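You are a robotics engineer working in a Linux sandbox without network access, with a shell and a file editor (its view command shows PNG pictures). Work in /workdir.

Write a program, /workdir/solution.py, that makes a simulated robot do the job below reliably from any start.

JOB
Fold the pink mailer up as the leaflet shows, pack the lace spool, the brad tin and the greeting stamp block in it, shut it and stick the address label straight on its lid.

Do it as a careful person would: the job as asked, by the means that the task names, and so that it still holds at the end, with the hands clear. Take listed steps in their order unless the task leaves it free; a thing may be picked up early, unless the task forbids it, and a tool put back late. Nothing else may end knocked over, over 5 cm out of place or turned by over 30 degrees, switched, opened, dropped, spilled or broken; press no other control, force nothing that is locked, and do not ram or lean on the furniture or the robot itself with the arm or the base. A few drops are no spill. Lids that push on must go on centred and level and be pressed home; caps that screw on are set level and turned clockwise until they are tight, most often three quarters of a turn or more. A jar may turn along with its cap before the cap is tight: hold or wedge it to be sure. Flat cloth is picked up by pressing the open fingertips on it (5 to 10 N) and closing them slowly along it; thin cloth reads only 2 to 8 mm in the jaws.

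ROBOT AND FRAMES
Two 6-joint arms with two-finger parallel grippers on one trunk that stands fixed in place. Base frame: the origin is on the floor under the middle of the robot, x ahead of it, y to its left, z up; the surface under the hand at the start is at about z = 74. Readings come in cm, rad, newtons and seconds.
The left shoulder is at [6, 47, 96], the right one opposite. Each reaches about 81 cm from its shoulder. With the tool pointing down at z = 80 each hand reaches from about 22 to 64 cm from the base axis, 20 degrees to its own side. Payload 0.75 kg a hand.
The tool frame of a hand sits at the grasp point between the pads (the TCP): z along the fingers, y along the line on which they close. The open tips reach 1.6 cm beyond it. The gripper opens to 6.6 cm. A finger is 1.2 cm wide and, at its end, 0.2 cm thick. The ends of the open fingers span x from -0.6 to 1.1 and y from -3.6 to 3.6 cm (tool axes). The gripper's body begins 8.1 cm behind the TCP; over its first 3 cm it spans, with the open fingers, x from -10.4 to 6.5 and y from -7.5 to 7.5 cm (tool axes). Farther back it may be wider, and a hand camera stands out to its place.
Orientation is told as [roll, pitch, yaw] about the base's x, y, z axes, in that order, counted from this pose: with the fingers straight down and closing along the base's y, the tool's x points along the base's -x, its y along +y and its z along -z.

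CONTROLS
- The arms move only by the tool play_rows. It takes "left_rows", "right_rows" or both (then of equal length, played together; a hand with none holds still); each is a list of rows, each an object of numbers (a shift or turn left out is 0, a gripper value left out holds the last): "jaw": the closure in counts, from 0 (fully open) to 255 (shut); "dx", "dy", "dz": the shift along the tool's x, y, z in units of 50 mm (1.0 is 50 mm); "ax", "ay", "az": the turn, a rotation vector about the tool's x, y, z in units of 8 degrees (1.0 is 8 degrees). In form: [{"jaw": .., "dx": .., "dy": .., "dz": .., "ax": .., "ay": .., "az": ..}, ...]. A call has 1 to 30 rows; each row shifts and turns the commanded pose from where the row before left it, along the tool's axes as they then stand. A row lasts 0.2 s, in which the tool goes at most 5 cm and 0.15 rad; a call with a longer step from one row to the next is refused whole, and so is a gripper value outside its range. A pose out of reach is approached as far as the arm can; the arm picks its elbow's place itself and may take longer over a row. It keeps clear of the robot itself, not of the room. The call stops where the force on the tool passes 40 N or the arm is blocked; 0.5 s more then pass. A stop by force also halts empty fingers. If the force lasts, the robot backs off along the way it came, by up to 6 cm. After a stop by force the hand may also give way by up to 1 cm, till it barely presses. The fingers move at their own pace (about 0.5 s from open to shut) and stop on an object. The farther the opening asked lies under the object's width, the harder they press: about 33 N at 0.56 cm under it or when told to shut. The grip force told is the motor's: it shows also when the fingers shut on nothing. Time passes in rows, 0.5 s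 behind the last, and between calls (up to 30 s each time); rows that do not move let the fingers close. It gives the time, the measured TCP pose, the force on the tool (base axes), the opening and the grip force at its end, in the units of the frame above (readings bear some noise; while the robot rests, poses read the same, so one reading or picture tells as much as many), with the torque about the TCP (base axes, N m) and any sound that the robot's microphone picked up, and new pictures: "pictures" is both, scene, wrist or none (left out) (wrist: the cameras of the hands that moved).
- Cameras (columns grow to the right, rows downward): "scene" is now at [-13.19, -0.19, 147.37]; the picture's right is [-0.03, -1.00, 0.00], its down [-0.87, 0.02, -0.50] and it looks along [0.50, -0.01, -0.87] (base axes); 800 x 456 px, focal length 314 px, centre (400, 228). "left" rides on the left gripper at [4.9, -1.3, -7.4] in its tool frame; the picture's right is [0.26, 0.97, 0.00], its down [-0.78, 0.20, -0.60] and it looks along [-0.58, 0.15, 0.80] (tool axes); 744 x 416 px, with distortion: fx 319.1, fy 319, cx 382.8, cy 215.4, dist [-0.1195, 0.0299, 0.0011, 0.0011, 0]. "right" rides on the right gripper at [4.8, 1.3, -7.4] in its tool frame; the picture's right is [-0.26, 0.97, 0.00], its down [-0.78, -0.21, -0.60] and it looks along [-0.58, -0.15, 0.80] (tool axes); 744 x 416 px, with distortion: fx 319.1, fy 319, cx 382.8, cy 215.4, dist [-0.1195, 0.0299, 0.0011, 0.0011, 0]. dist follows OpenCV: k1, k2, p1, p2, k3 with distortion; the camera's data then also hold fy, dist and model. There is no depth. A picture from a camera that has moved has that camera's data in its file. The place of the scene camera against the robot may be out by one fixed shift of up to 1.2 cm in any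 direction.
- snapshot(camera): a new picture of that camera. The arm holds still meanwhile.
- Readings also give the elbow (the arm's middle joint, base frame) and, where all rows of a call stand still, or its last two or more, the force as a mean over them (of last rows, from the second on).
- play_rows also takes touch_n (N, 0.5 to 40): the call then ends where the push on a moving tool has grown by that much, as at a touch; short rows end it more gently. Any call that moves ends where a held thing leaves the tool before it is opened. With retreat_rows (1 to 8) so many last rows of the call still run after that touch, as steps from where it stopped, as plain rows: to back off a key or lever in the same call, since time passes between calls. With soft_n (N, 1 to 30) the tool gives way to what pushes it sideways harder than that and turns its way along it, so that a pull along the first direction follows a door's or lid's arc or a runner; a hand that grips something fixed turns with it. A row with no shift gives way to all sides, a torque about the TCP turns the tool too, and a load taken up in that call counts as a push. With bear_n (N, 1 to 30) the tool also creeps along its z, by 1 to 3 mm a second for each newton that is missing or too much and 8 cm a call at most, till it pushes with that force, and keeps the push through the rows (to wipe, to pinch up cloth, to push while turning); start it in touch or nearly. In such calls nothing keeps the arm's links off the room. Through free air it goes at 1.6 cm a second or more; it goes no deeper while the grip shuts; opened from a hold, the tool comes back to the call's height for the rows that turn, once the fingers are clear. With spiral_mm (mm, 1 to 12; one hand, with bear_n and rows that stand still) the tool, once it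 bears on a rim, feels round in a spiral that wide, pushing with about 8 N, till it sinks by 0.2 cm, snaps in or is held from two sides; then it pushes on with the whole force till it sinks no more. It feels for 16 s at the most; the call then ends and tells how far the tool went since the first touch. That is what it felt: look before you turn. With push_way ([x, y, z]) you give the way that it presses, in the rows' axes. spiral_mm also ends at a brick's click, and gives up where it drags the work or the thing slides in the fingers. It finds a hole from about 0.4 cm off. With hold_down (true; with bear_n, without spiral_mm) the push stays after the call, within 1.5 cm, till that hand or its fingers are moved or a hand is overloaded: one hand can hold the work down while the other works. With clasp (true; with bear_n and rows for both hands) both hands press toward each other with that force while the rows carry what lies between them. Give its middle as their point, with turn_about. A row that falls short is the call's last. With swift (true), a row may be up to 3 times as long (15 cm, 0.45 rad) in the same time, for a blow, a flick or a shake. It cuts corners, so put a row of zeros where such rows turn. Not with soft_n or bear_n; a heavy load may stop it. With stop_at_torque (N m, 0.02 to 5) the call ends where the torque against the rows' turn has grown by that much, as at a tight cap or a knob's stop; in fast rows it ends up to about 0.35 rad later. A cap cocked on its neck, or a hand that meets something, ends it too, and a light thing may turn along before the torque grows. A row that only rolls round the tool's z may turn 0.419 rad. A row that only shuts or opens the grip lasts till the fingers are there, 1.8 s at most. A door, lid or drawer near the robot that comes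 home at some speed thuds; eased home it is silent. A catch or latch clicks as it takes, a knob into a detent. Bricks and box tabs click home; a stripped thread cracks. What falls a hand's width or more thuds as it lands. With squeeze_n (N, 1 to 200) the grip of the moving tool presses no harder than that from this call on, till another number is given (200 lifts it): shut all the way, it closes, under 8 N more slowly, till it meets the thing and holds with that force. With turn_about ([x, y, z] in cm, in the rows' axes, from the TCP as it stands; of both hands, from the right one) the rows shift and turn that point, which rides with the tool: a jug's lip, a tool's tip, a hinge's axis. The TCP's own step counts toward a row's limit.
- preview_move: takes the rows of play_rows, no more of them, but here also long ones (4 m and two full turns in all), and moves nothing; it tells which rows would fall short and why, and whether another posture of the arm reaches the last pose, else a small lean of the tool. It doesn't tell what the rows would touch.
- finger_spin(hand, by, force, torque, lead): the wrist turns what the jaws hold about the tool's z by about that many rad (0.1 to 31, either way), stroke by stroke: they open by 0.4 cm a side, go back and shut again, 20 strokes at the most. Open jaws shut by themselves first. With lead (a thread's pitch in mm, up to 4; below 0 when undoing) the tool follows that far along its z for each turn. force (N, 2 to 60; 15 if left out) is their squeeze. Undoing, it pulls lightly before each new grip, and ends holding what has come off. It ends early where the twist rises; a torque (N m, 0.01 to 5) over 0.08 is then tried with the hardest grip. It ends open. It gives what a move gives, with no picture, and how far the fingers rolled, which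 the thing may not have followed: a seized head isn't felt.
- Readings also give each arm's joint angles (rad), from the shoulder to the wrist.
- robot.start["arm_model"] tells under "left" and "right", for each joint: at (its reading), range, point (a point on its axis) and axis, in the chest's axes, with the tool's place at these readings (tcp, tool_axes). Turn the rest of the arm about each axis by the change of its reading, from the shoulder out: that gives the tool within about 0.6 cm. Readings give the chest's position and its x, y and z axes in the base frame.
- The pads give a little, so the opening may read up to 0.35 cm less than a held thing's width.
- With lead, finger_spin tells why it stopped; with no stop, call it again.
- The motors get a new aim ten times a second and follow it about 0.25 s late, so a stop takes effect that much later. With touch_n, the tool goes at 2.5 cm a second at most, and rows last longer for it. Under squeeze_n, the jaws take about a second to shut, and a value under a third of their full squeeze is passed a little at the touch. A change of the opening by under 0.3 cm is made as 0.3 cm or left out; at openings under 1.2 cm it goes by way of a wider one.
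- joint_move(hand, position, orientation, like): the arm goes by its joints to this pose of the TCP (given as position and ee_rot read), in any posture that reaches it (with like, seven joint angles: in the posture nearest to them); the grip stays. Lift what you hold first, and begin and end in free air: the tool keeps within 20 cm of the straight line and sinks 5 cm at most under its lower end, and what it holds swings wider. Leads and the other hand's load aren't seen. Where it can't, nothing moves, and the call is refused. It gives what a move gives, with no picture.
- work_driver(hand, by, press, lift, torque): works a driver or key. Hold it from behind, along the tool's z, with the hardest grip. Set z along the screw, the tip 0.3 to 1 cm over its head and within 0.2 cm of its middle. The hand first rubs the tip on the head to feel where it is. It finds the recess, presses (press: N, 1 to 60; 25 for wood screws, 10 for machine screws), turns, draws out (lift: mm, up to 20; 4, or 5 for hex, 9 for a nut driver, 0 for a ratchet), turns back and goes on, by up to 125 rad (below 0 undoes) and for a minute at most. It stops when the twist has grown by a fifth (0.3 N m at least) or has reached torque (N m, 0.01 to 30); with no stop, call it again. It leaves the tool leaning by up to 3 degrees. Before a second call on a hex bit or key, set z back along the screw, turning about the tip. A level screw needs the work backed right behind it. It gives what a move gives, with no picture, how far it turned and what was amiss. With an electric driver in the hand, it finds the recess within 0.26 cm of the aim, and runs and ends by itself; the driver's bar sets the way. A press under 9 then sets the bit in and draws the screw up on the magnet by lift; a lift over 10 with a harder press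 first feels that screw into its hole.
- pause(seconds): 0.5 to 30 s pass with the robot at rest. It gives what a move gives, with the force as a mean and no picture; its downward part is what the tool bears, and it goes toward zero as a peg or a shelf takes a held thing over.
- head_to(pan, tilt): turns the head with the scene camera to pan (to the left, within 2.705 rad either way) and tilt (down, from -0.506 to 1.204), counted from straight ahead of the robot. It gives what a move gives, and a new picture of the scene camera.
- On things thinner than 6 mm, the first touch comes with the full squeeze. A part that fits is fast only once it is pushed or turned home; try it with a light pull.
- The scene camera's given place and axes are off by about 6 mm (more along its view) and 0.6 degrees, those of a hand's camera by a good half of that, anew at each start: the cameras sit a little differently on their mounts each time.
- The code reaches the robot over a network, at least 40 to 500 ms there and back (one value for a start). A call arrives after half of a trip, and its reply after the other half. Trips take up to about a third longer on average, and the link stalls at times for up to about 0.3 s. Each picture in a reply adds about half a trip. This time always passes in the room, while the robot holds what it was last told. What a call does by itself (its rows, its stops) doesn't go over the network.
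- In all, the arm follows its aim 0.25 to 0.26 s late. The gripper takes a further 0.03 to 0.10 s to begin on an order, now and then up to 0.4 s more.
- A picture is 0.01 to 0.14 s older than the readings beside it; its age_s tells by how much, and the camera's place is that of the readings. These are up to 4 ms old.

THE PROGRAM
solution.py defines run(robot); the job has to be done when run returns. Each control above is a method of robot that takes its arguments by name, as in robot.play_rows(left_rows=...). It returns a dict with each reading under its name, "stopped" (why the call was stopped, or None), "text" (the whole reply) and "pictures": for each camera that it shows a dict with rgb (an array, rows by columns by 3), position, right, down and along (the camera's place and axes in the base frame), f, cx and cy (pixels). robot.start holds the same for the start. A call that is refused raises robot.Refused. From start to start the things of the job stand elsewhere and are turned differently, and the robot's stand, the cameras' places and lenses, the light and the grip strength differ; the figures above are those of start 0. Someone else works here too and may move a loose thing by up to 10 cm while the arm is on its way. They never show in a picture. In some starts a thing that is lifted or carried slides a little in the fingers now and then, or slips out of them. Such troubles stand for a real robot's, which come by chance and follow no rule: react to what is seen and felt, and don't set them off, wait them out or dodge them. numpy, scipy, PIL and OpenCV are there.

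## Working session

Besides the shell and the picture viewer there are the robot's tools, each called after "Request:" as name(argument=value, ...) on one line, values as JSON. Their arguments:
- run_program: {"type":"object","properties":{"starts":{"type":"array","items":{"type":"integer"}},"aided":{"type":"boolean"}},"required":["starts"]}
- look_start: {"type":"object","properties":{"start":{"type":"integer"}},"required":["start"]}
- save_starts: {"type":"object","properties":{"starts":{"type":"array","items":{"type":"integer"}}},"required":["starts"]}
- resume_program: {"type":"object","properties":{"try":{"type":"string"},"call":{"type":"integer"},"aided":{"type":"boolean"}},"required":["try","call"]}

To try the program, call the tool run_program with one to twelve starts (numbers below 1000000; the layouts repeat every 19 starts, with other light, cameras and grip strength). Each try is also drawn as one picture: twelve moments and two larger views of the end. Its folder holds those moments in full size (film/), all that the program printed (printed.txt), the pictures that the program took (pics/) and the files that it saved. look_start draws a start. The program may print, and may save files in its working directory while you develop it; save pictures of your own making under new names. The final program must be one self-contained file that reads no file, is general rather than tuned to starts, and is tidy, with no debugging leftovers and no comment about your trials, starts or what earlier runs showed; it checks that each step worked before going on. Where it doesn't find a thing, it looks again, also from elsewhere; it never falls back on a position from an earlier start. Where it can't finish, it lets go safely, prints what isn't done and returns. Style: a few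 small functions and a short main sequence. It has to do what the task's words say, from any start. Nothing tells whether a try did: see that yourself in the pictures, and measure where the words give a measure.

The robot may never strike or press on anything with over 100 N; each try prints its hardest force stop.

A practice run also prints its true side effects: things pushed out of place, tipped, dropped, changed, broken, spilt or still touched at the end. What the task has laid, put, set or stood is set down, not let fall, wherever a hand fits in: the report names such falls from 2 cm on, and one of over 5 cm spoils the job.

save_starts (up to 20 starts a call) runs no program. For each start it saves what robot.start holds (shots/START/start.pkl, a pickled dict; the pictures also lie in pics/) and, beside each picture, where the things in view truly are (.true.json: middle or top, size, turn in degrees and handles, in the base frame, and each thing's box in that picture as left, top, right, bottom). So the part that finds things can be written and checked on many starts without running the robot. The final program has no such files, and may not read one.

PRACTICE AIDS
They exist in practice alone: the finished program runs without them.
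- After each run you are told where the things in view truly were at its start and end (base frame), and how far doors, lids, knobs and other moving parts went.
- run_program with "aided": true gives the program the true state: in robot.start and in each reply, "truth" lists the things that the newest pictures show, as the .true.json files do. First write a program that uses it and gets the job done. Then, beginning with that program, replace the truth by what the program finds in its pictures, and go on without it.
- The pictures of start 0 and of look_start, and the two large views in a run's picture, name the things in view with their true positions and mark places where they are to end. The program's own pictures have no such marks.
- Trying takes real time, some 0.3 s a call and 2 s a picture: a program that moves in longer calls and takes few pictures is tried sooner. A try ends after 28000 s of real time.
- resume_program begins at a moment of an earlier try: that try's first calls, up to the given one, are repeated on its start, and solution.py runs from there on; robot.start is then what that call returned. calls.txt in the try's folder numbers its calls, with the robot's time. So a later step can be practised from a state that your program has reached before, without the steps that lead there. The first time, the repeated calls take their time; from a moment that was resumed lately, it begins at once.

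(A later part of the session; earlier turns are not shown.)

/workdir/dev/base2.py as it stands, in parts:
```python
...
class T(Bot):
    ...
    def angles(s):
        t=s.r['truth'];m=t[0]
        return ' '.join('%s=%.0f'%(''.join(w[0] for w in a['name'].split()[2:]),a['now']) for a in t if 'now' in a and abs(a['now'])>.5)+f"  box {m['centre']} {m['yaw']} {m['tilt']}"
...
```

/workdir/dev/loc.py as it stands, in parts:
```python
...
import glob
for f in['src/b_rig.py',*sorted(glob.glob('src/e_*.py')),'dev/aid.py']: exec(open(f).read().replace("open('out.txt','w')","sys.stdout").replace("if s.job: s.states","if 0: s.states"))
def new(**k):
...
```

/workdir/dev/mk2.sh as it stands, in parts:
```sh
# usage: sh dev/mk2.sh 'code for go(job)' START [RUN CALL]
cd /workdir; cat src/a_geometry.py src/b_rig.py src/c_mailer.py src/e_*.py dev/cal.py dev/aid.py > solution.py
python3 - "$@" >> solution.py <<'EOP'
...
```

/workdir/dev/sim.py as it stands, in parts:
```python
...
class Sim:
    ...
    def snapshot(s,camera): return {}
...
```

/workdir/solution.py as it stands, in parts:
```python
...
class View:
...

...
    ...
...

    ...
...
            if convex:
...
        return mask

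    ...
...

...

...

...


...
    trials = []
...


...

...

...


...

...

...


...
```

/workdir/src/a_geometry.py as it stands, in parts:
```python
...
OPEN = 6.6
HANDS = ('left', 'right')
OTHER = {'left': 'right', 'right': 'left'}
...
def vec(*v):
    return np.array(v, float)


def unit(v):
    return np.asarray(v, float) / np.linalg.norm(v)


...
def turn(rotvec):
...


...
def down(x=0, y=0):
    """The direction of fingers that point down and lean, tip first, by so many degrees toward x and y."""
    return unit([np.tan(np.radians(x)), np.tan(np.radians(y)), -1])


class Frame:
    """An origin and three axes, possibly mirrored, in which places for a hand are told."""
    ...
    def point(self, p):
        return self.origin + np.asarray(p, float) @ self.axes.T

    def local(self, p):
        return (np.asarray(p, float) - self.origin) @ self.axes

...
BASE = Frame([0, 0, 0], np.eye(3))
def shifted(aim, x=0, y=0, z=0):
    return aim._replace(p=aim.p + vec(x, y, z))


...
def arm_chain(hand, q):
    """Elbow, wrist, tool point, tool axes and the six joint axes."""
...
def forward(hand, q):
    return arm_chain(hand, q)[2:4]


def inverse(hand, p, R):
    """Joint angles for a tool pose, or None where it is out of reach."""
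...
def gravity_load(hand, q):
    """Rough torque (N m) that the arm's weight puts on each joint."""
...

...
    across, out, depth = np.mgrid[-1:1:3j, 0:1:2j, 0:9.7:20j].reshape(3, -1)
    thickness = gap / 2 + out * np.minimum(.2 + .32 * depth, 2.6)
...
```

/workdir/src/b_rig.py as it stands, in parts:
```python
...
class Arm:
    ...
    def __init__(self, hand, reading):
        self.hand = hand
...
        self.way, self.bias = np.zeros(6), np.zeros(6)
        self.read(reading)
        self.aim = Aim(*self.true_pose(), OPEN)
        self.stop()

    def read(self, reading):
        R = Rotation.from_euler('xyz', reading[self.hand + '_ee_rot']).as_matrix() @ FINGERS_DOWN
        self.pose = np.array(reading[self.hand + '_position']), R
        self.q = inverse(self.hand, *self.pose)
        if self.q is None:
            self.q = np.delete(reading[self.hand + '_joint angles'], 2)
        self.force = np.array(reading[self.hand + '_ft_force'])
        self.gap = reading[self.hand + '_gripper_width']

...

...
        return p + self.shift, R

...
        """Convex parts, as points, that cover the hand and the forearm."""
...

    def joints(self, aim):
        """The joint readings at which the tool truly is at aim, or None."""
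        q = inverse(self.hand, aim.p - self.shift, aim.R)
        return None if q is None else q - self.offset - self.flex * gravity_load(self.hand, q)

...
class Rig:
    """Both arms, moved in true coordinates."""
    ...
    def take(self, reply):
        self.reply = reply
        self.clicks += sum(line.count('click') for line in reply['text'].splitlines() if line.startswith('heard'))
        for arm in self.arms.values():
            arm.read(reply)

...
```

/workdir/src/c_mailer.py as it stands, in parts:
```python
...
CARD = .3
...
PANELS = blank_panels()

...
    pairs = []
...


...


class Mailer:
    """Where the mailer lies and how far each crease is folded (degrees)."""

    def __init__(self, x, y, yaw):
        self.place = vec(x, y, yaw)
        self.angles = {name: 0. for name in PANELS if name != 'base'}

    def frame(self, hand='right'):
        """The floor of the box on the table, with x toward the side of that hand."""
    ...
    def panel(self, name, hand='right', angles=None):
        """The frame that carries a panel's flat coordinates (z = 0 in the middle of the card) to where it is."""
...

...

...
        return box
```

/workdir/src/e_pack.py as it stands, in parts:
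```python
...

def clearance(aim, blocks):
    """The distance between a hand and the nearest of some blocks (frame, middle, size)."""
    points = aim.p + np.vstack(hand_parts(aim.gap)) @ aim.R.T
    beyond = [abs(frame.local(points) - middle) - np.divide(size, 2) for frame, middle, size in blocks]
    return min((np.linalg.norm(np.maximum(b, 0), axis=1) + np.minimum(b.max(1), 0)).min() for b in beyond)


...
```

View /workdir/v/a.png

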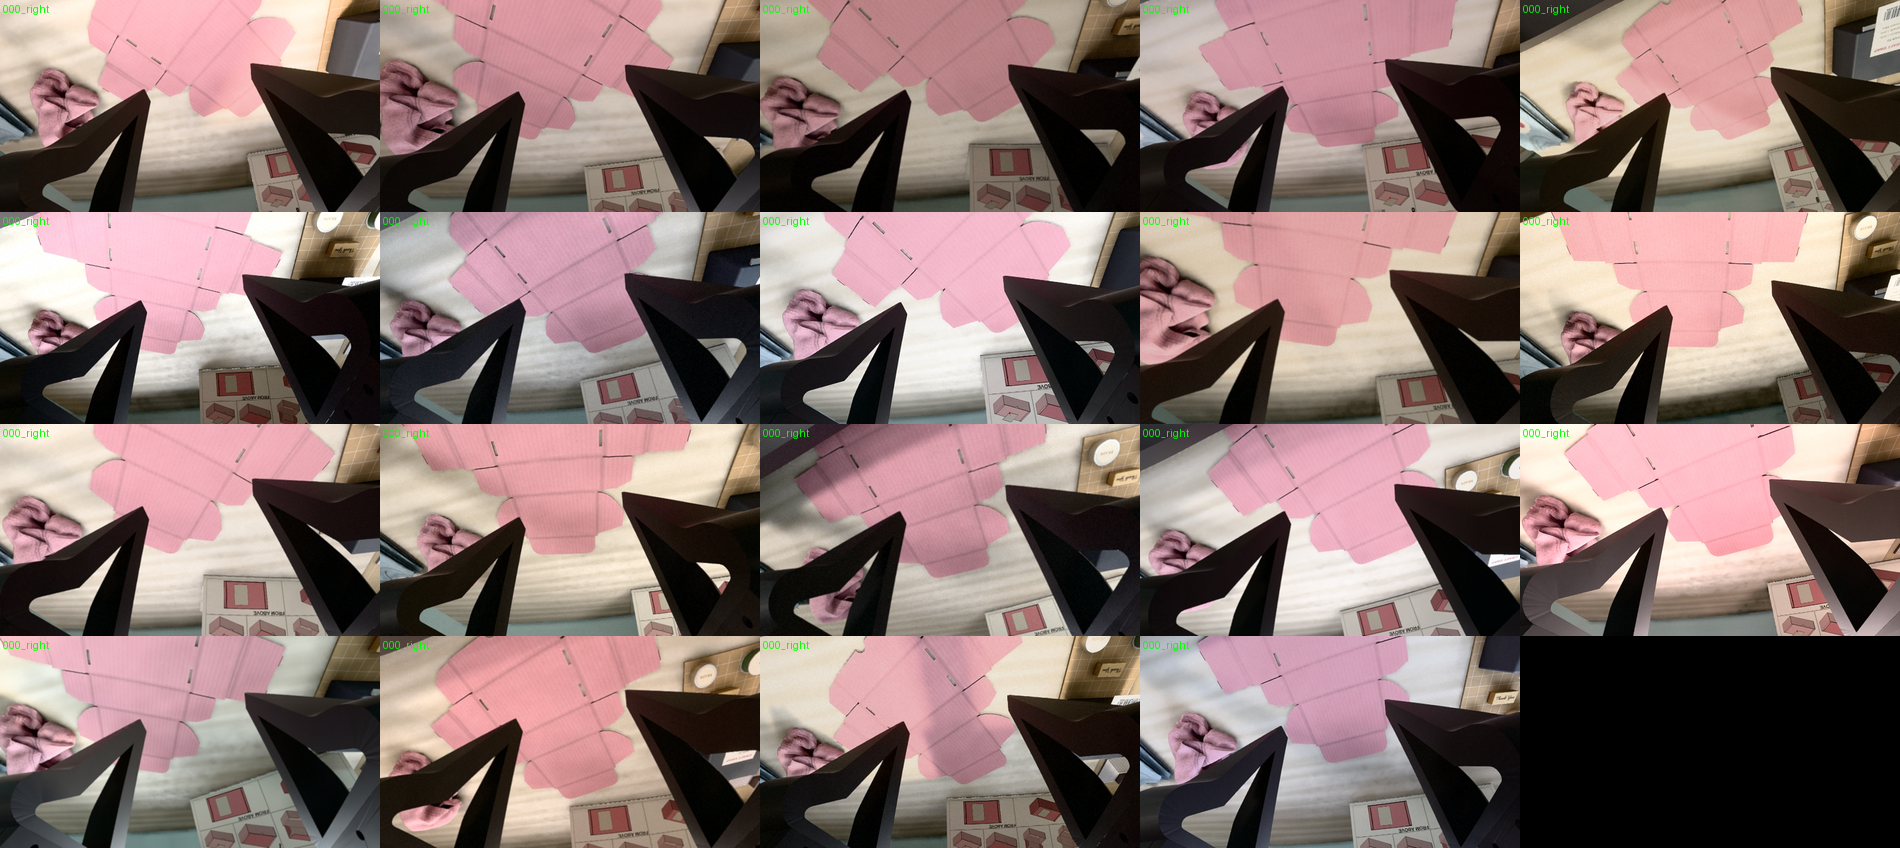

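```bash
cd /workdir; python3 - <<'EOF'
import re
p='src/a_geometry.py';s=open(p).read()
s=s.replace("    return Rotation.from_rotvec(rotvec).as_matrix()","    return cv2.Rodrigues(np.asarray(rotvec, float))[0]")
open(p,'w').write(s)
p='src/b_rig.py';s=open(p).read()
s=s.replace("""        self.offset, self.flex, self.shift = np.zeros(6), np.zeros(6), np.zeros(3)
""","""        self.offset, self.flex, self.mount, self.shift = np.zeros(6), np.zeros(6), np.zeros(6), np.zeros(3)
""")
s=s.replace("""    def true_pose(self):
        p, R = forward(self.hand, self.q + self.offset + self.flex * gravity_load(self.hand, self.q))
        return p + self.shift, R
""","""    def true_pose(self, q=None):
        q = self.q if q is None else q
        p, R = forward(self.hand, q + self.offset + self.flex * gravity_load(self.hand, q))
        return p + self.shift, R

    def body(self):
        \"\"\"Convex parts, as points, that cover the hand and the forearm.\"\"\"
        (p, R), (elbow, wrist, *_) = self.true_pose(), arm_chain(self.hand, self.q)
        ball = np.mgrid[-4:4:2j, -4:4:2j, -4:4:2j].reshape(3, -1).T
        links = [np.vstack([a + ball, b + ball]) for a, b in ((p - 13 * R[:, 2], wrist), (wrist, elbow))]
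        return [p + part @ R.T for part in hand_parts(self.gap)] + links
""")
open(p,'w').write(s)
p='src/e_pack.py';s=open(p).read()
a=s.index('def hand_points');b=s.index('def clearance')
s=s[:a]+s[b:]
s=s.replace("hand_points(aim.gap) @","np.vstack(hand_parts(aim.gap)) @")
open(p,'w').write(s)
p='src/a_geometry.py';s=open(p).read()
s+='''

def hand_parts(gap):
    """Points all over the two fingers, the rail, the motor and the camera of a hand, in its tool frame."""
    across, out, depth = np.mgrid[-1:1:3j, 0:1:2j, 0:9.7:20j].reshape(3, -1)
    thickness = gap / 2 + out * np.minimum(.2 + .32 * depth, 2.6)
    fingers = [np.column_stack([.25 + across * (.45 + .27 * depth), s * thickness, 1.6 - depth]) for s in (-1, 1)]
    blocks = (-3, 3, -7.5, 7.5, -12, -8.1), (-10.4, -3, -2.6, 2.6, -15, -10), (3, 6.5, -3.6, 3.6, -11, -6.8)
    return fingers + [np.mgrid[a:b:6j, c:d:11j, e:f:2j].reshape(3, -1).T for a, b, c, d, e, f in blocks]
'''
open(p,'w').write(s)
p='src/c_mailer.py';s=open(p).read()
s=s.replace("""class Mailer:""",'''def along_outline(outline, step=.5):
    """Evenly spread points on a closed outline, each with a neighbour a little farther on."""
    pairs = []
    for a, b in zip(np.array(outline, float), np.roll(outline, -1, 0)):
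        n = max(1, int(np.linalg.norm(b - a) / step))
        pairs += [(a + (b - a) * t, a + (b - a) * (t + .1 / n)) for t in (np.arange(n) + .5) / n]
    return np.array(pairs)


CORNERS = {name: np.array(panel.outline, float) for name, panel in PANELS.items()}
RIMS = {name: along_outline(panel.outline) for name, panel in PANELS.items()}


class Mailer:''')
s+='''
    def faces(self, shapes, eye):
        """Flat points of each panel, carried onto its face that is turned to an eye."""
        frames = {name: self.panel(name) for name in shapes}
        return [frame.point((0, 0, np.copysign(CARD / 2, frame.local(eye)[2]))) + shapes[name] @ frame.axes[:, :2].T
                for name, frame in frames.items()]

    def changed(self, names, change):
        """A copy with a change added to the place and to the named angles."""
        box = Mailer(*self.place + change[:3])
        box.angles = {**self.angles, **{name: self.angles[name] + by for name, by in zip(names, change[3:])}}
        return box
'''
open(p,'w').write(s)
EOF
cat > src/d_sight.py <<'EOF'


# ---------------------------------------------------------------- seeing the mailer

class View:
    """A picture from a hand, freed of distortion, with what each pixel says for or against the mailer."""

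    def __init__(self, picture, arm, other):
        K = np.array([[picture['f'], 0, picture['cx']], [0, picture['fy'], picture['cy']], [0, 0, 1]])
        height, width, _ = picture['rgb'].shape
        self.K = K + [[0, 0, 52], [0, 0, 32], [0, 0, 0]]
        maps = cv2.initUndistortRectifyMap(K, np.array(picture['dist'], float), None, self.K, (width + 104, height + 64), cv2.CV_32FC1)
        self.rgb = cv2.remap(picture['rgb'], *maps, cv2.INTER_LINEAR).astype(np.float32)
        self.arm, self.q, (p, R) = arm, arm.q, arm.pose
        self.mount = Frame(R.T @ (picture['position'] - p), R.T @ np.column_stack([picture[k] for k in ('right', 'down', 'along')]))
        self.locate()
        robot = self.cover(arm.body()[:2] + other.body(), convex=True) | (self.rgb.max(2) == 0)
        self.clear = cv2.dilate(robot, np.ones((13, 13))) == 0
        smooth = cv2.GaussianBlur(self.rgb, (0, 0), .8)
        self.pink, bright = smooth @ np.float32([1, -2, 1]) / (smooth.sum(2) + 30), smooth.max(2) > 75
        self.pink -= min(.05, np.percentile(self.pink[bright], 25))
        self.votes = np.clip((self.pink - .06) / .035, -1, 1) * (self.clear & (bright | (self.pink > .25)))

    def locate(self):
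        """Works out where the camera was, by the arm's calibration."""
        (p, R), error = self.arm.true_pose(self.q), self.arm.mount
        self.camera = Frame(p + R @ (self.mount.origin + error[:3]), R @ turn(error[3:]) @ self.mount.axes)

    def pixels(self, points):
        seen = self.camera.local(points)
        return seen[..., :2] / np.maximum(seen[..., 2:], .3) * self.K.diagonal()[:2] + self.K[:2, 2]

    def cover(self, shapes, convex=False):
        """The pixels that some polygons, or the hulls of some sets of points, take up."""
        mask = np.zeros(self.rgb.shape[:2], np.uint8)
        for shape in shapes:
            if convex:
                shape = shape[self.camera.local(shape)[:, 2] > .3]
            if len(shape):
                corners = np.int32(16 * np.clip(self.pixels(shape), -2e4, 2e4))
                cv2.fillPoly(mask, [cv2.convexHull(corners) if convex else corners], 1, shift=4)
        return mask

    def silhouette(self, box):
        return self.cover(box.faces(CORNERS, self.camera.origin))

    def rim(self, box):
        return self.pixels(np.vstack(box.faces(RIMS, self.camera.origin)))

    def edges(self, box, reach):
        """Pairs points of the mailer's expected silhouette with colour edges within some pixels of them."""
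        rim, mask = self.rim(box), self.silhouette(box)
        points, normals = rim[:, 0], (rim[:, 1] - rim[:, 0]) @ [[0, 1], [-1, 0]]
        normals /= np.linalg.norm(normals, axis=1, keepdims=True) + 1e-9
        normals *= np.where(sample(mask, points + 3 * normals) > .5, -1, 1)[:, None]
        steps = np.arange(-reach - 5, reach + 6)
        lines = points[:, None] + steps[:, None] * normals[:, None]
        pink, votes, inside = (sample(image, lines) for image in (self.pink, self.votes, mask))
        before, after = inside[:, reach + 2] > .5, inside[:, reach + 8:reach + 11].max(1) < .5
        outer = before & after & (abs(votes[:, [reach + 1, reach + 10]]).min(1) > .1)
        drop = pink[:, 4:-6] - pink[:, 6:-4]
        merit = np.minimum(drop, .05) * (votes[:, 1:-9] > .3) * (votes[:, 10:] < -.3) + .01 * drop
        best = np.clip((merit * np.exp(-.5 * (steps[5:-5] / reach) ** 2)).argmax(1), 1, 2 * reach - 1)
        rows = np.flatnonzero(outer & (merit[np.arange(len(best)), best] > .012))
        near = np.clip(best[rows, None] + np.arange(-2, 3), 0, 2 * reach)
        weights = np.maximum(drop[rows[:, None], near], 0) ** 2
        offsets = (weights * near).sum(1) / weights.sum(1) - reach
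        return Edges(rows, points[rows] + offsets[:, None] * normals[rows], normals[rows], outer.sum())

    def misses(self, box, edges):
        return ((self.rim(box)[edges.rows, 0] - edges.pixels) * edges.normals).sum(1)


Edges = namedtuple('Edges', 'rows pixels normals expected')


def sample(image, pixels):
    return map_coordinates(image, [pixels[..., 1], pixels[..., 0]], order=1, output=np.float32)


def agreement(views, box):
    """The share of the mailer's silhouette, where that can be seen, that lies on colour edges."""
    edges = [view.edges(box, 4) for view in views]
    hits = sum((abs(view.misses(box, found)) < 2.5).sum() for view, found in zip(views, edges))
    return hits / max(40, sum(found.expected for found in edges))


def search_mailer(views, box, span, spins):
    """Tries the mailer, folded as it is, at all places and turns about its last one; gives the best of them."""
    grid = np.mgrid[-span:span + 1, -span:span + 1, :1].reshape(3, -1).T
    inner = {name: .85 * rim[::4, 0] + .15 * rim[:, 0].mean(0) for name, rim in RIMS.items()}
    trials = []
    for spin in spins:
        points = np.vstack(box.changed((), vec(0, 0, spin)).faces(inner, views[0].camera.origin)) + grid[:, None]
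        votes = sum(sample(view.votes, view.pixels(points)) for view in views)
        score = np.minimum(votes, 3 * votes).sum(1)
        trials.append((score.max(), *grid[score.argmax(), :2], spin))
    return box.changed((), vec(*max(trials)[1:]))


def fit_mailer(views, box, spreads):
    """Fits the mailer's place and angles to the views: first by area, then by edges. Spreads tell how unsure the angles are."""
    names = list(spreads)
    scale = vec(1.5, 1.5, 5, *spreads.values())

    def merit(x):
        trial = box.changed(names, x * scale)
        return sum(view.votes[view.silhouette(trial) > 0].sum() for view in views) - 60 * x @ x

    def misses(x, edges, reach):
        trial = box.changed(names, x * scale)
        return np.concatenate([view.misses(trial, found) / max(1, reach / 4) for view, found in zip(views, edges)] + [x])
    x = np.zeros(len(scale))
    for steps in (np.linspace(-2, 2, 9), (-.5, -.25, 0, .25, .5)):
        for axis in np.eye(len(x))[[*range(3), *np.flatnonzero(scale > 5)]]:
            x = max((x + step * axis for step in steps), key=merit)
    for reach in (12, 8, 5, 4):
        edges = [view.edges(box.changed(names, x * scale), reach) for view in views]
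        x = least_squares(misses, x, args=(edges, reach), loss='cauchy', f_scale=1.2, max_nfev=5).x
    return box.changed(names, x * scale)


def calibrate(arms, views, blank):
    """Finds how the joints and cameras of both arms are off, and where the blank lies, from many views of it."""
    scale = np.concatenate([[3, 3, 10], *[np.repeat([.04, .007, .3, .007, .25], [6, 6, 3, 3, 3])] * 2])

    def apply(x):
        for arm, values in zip(arms, (x * scale)[3:].reshape(2, -1)):
            arm.offset, arm.flex, arm.mount, arm.shift = np.split(values, [6, 12, 18])
        for view in views:
            view.locate()
        return blank.changed((), x * scale)

    def misses(x, edges, reach):
        rim = np.vstack(apply(x).faces(RIMS, views[0].camera.origin))[:, 0]
        return np.concatenate([((view.pixels(rim[found.rows]) - found.pixels) * found.normals).sum(1) * 2 / reach
                               for view, found in zip(views, edges)] + [x])
    edges = [view.edges(fit_mailer([view], search_mailer([view], blank, 7, range(-9, 10, 3)), {}), 8) for view in views]
    x = np.zeros(len(scale))
    for reach in (16, 8, 4, 4):
        x = least_squares(misses, x, args=(edges, reach), loss='soft_l1', f_scale=.7, max_nfev=8).x
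        edges = [view.edges(apply(x), reach) for view in views]
    return apply(x)
EOF
cat > src/f_job.py <<'EOF'


# ---------------------------------------------------------------- the job

WORK_PLACE = vec(37.3, -5, -90)


def gaze(frame, target, along, camera, distance):
    """An aim that has a target in the free part of the hand's picture, at some distance from the fingertips."""
    aim = frame.aim(target - distance * unit(along), along, camera, OPEN)
    return shifted(aim, *.3 * distance * aim.R[:, 0])


class Job:
    """The robot and what it knows of the things on the table."""

    def __init__(self, robot):
        self.rig, self.box, self.things = Rig(robot), Mailer(*WORK_PLACE), {}
        self.height, self.parked, self.clutter = 12, set(), {}

    def travel(self, hand, aim):
        self.parked.discard(hand)
        self.rig.travel(hand, aim, self.height)

    def park(self, hand):
        """Takes a hand aside, to where its camera has the mailer in view."""
        if hand not in self.parked:
            self.travel(hand, Mailer(*WORK_PLACE).frame(hand).aim((22, 0, 19), down(x=-20), (1, 0, 0), OPEN))
            self.parked.add(hand)

    def view(self, hand):
        self.rig.take(self.rig.robot.snapshot(camera=hand))
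        return View(self.rig.reply['pictures'][hand], self.rig.arms[hand], self.rig.arms[OTHER[hand]])


def survey(job):
    """Finds the blank and calibrates the arms by looking at it from many sides."""
    poses = (((-25, 0), (0, -1, 0), 24), ((-45, 20), (1, 0, 0), 20), ((-15, 10), (0, 1, 0), 16), ((-35, -10), (0, 1, 0), 20),
             ((-40, 5), (-1, 0, 0), 18), ((-10, 25), (-1, -1, 0), 14), ((-25, -15), (1, -1, 0), 14), ((-5, 5), (1, 1, 0), 12))
    for hand in HANDS:
        job.park(hand)
    views = [job.view(hand) for hand in HANDS]
    job.box = search_mailer(views, job.box.changed((), vec(-7, 0, 0)), 16, range(-180, 180, 8))
    target = job.box.frame().point((0, 3, 0))
    for hand in HANDS:
        frame = Mailer(*target[:2], WORK_PLACE[2]).frame(hand)
        for lean, camera, distance in poses:
            aim = gaze(frame, 0, down(*lean), camera, distance)
            if job.rig.arms[hand].joints(aim) is not None:
                job.travel(hand, aim)
                views.append(job.view(hand))
        job.park(hand)
    return views
EOF
cat > dev/rec.py <<'EOF'


import pickle
class Rec:
    """records snapshots for offline work"""
    def __init__(s,robot): s._r=robot;s.start=robot.start;s.Refused=robot.Refused;s.shots=[]
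    def __getattr__(s,name):
        def f(**k):
            r=getattr(s._r,name)(**k)
            if name=='snapshot': s.shots.append(r)
            if r['stopped']: print(name,r['stopped'])
            return r
        return f
def run(robot):
    rec=Rec(robot);job=Job(rec)
    try:
        survey(job);print(job.box.place)
        job.travel('right',Mailer(*WORK_PLACE).frame('right').aim((22, 0, 19), down(x=-20), (1, 0, 0), OPEN))
        for tip,lean,cam in (((33,33,96),(5,-10),(-1,0,0)),((38,31,94),(0,-10),(0,1,0)),((45,32,96),(15,-10),(-1,0,0)),((38,22,94),(10,0),(0,-1,0))):
            job.travel('left',BASE.aim(tip,down(*lean),cam,OPEN));job.view('left')
    finally: pickle.dump((robot.start.get('truth'),rec.shots),open('shots.pkl','wb'))
EOF
cat src/[a-d]_*.py src/f_job.py dev/rec.py > solution.py; python3 - <<'EOF'
exec(open('/workdir/solution.py').read())
poses = (((-25, 0), (0, -1, 0), 24), ((-45, 20), (1, 0, 0), 20), ((-15, 10), (0, 1, 0), 16), ((-35, -10), (0, 1, 0), 20),
             ((-40, 5), (-1, 0, 0), 18), ((-10, 25), (-1, -1, 0), 14), ((-25, -15), (1, -1, 0), 14), ((-5, 5), (1, 1, 0), 12))
np.set_printoptions(precision=1,suppress=True)
for c in ((26,3),(35,-11)):
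  for h in HANDS:
    for l,cam,d in poses:
        a=gaze(Mailer(*c,-90).frame(h),0,down(*l),cam,d);q=inverse(h,a.p,a.R);P=a.p+np.vstack(hand_parts(6.6))@a.R.T
        print(h,a.p,None if q is None else np.degrees(q).round(),P[:,2].min().round(1))
EOF
```

```text
left [19.  13.8 97.2] [ 62. -11. 123.  16.  47.  53.] 94.3
left [22.  22.  85.1] [ 46.  -4. 161. 139.  27. 173.] 82.3
left [27.5  7.7 91.5] [  62.   12.  105.   -2.   45. -115.] 89.0
left [34.8 14.8 90.8] None 87.5
left [24.4 11.6 92.3] [ 53.  -2. 131.  53.  25.  98.] 90.6
left [17.   2.5 87.3] [ 86.  21. 102. -32.  50. 153.] 84.3
left [26.8 12.  87.3] [ 46.  15. 114.  37.  49. -21.] 84.2
left [27.2  6.5 87.5] [ 63.  22.  96.  -3.  55. -70.] 85.5
right [19.  -7.8 97.2] [ 67.  -1. 112.  13.  46.  60.] 94.3
right [ 22.  -16.   85.1] [ 58.   3. 151. 155.  22. 167.] 82.3
right [27.5 -1.7 91.5] [  66.   21.   91.   -4.   50. -111.] 89.0
right [34.8 -8.8 90.8] [  40.   20.  101.   43.   51. -168.] 87.5
right [24.4 -5.6 92.3] [ 59.   6. 120.  45.  23. 110.] 90.6
right [17.   3.5 87.3] [ 87.  31.  85. -30.  56. 149.] 84.3
right [26.8 -6.  87.3] [ 52.  22. 102.  35.  50. -12.] 84.2
right [27.2 -0.5 87.5] [ 66.  32.  80.  -3.  62. -67.] 85.5
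left [28.  -0.2 97.2] [60. 19. 85. 15. 55. 54.] 94.3
left [31.   8.  85.1] [  52.   17.  127.  124.   16. -165.] 82.3
left [36.5 -6.3 91.5] [  61.   45.   50.   -1.   68. -118.] 89.0
left [43.8  0.8 90.8] [  41.   42.   62.   36.   63. -155.] 87.5
left [33.4 -2.4 92.3] [ 55.  25.  91.  36.  33. 118.] 90.6
left [ 26.  -11.5  87.3] [ 78.  51.  49. -24.  67. 132.] 84.3
left [35.8 -2.  87.3] [50. 43. 65. 29. 65. -4.] 84.2
left [36.2 -7.5 87.5] None 85.5
right [ 28.  -21.8  97.2] [ 37. -11. 124.  24.  55.  25.] 94.3
right [ 31.  -30.   85.1] [   9.    2.  152.   92.   39. -171.] 82.3
right [ 36.5 -15.7  91.5] [  44.   10.  107.    5.   45. -138.] 89.0
right [ 43.8 -22.8  90.8] None 87.5
right [ 33.4 -19.6  92.3] [ 29.   0. 127.  55.  40.  78.] 90.6
right [ 26.  -10.5  87.3] [ 71.  12. 117. -34.  38. 143.] 84.3
right [ 35.8 -20.   87.3] [ 29.  18. 108.  33.  59. -34.] 84.2
right [ 36.2 -14.5  87.5] [ 47.  20. 100.  -0.  53. -88.] 85.5
```

```bash
cd /workdir; python3 - <<'EOF'
p='src/f_job.py';s=open(p).read()
a=s.index('def gaze');b=s.index('class Job')
s=s[:a]+s[b:]
s=s[:s.index('def survey')]+'''def survey(job):
    """Finds the blank and calibrates the arms by looking at it from many sides."""
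    poses = (((11, 0, 12), (-20, -10), (1, .5, 0)), ((3, 4, 15), (-10, 10), (.4, 1, 0)), ((10, -9, 13), (-20, 20), (1, -1, 0)),
             ((10, -12, 22), (-25, 0), (0, -1, 0)), ((-2, -12, 14), (-10, 20), (-.7, -1, 0)),
             ((6, -4, 17), (-42, 0), (-1, -.3, 0)), ((14, 2, 10), (-35, -15), (0, -1, 0)))
    for hand in HANDS:
        job.park(hand)
    views = [job.view(hand) for hand in HANDS]
    job.box = search_mailer(views, job.box.changed((), vec(-7, 0, 0)), 16, range(-180, 180, 8))
    for hand in HANDS:
        for tip, lean, camera in poses:
            job.travel(hand, Mailer(*WORK_PLACE).frame(hand).aim(tip, down(*lean), camera, OPEN))
            views.append(job.view(hand))
        job.park(hand)
    return views
'''
open(p,'w').write(s)
EOF
cat src/[a-d]_*.py src/f_job.py dev/rec.py > solution.py; python3 - <<'EOF'
exec(open('/workdir/solution.py').read())
poses = (((22,0,19),(-20,0),(1,0,0)),((11, 0, 12), (-20, -10), (1, .5, 0)), ((3, 4, 15), (-10, 10), (.4, 1, 0)), ((10, -9, 13), (-20, 20), (1, -1, 0)),
             ((10, -12, 22), (-25, 0), (0, -1, 0)), ((-2, -12, 14), (-10, 20), (-.7, -1, 0)),
             ((6, -4, 17), (-42, 0), (-1, -.3, 0)), ((14, 2, 10), (-35, -15), (0, -1, 0)))
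np.set_printoptions(precision=1,suppress=True)
for h in HANDS:
    for t,l,cam in poses:
        a=Mailer(*WORK_PLACE).frame(h).aim(t,down(*l),cam,OPEN);q=inverse(h,a.p,a.R);P=a.p+np.vstack(hand_parts(6.6))@a.R.T
        print(h,a.p,None if q is None else np.degrees(q).round(),P[:,2].min().round(1))
EOF
```

```text
left [37.3 17.3 94.6] [ 36.  10. 102.  19.  57. -63.] 92.8
left [37.5  6.3 87.6] [ 44.  32.  81.  24.  61. -83.] 85.8
left [40.8 -1.8 90.5] [  55.   45.   51.   -3.   70. -102.] 88.2
left [27.9  5.4 88.5] [ 66.  15. 109. -19.  31.  35.] 86.8
left [25.5  5.7 97.5] [ 59.   7. 101.  16.  51.  51.] 94.5
left [25.  -6.6 89.5] [ 76.  37.  69. -19.  61. 121.] 86.8
left [33.4  2.2 92. ] [ 49.  20. 101.  49.  36.  82.] 89.8
left [39.9  9.9 85.2] [34. 33. 91. 45. 56.  4.] 81.9
right [ 37.3 -27.3  94.6] [ 22.   1. 113.  22.  59. -78.] 92.8
right [ 37.5 -16.3  87.6] [ 35.  22. 100.  26.  58. -96.] 85.8
right [40.8 -8.2 90.5] [  48.   27.   82.   -1.   56. -109.] 88.2
right [ 27.9 -15.4  88.5] [ 58.   2. 129. -15.  24.  26.] 86.8
right [ 25.5 -15.7  97.5] [ 49.  -7. 119.  21.  51.  39.] 94.5
right [25.  -3.4 89.5] [ 73.  20.  99. -22.  48. 122.] 86.8
right [ 33.4 -12.2  92. ] [ 38.   9. 117.  56.  39.  65.] 89.8
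right [ 39.9 -19.9  85.2] [ 23.  26. 104.  45.  58.  -9.] 81.9
```

```bash
cd /workdir; sed -i 's/((14, 2, 10), (-35, -15)/((14, 2, 13), (-35, -15)/' src/f_job.py; cat src/[a-d]_*.py src/f_job.py dev/rec.py > solution.py
```

```text
(no output)
```

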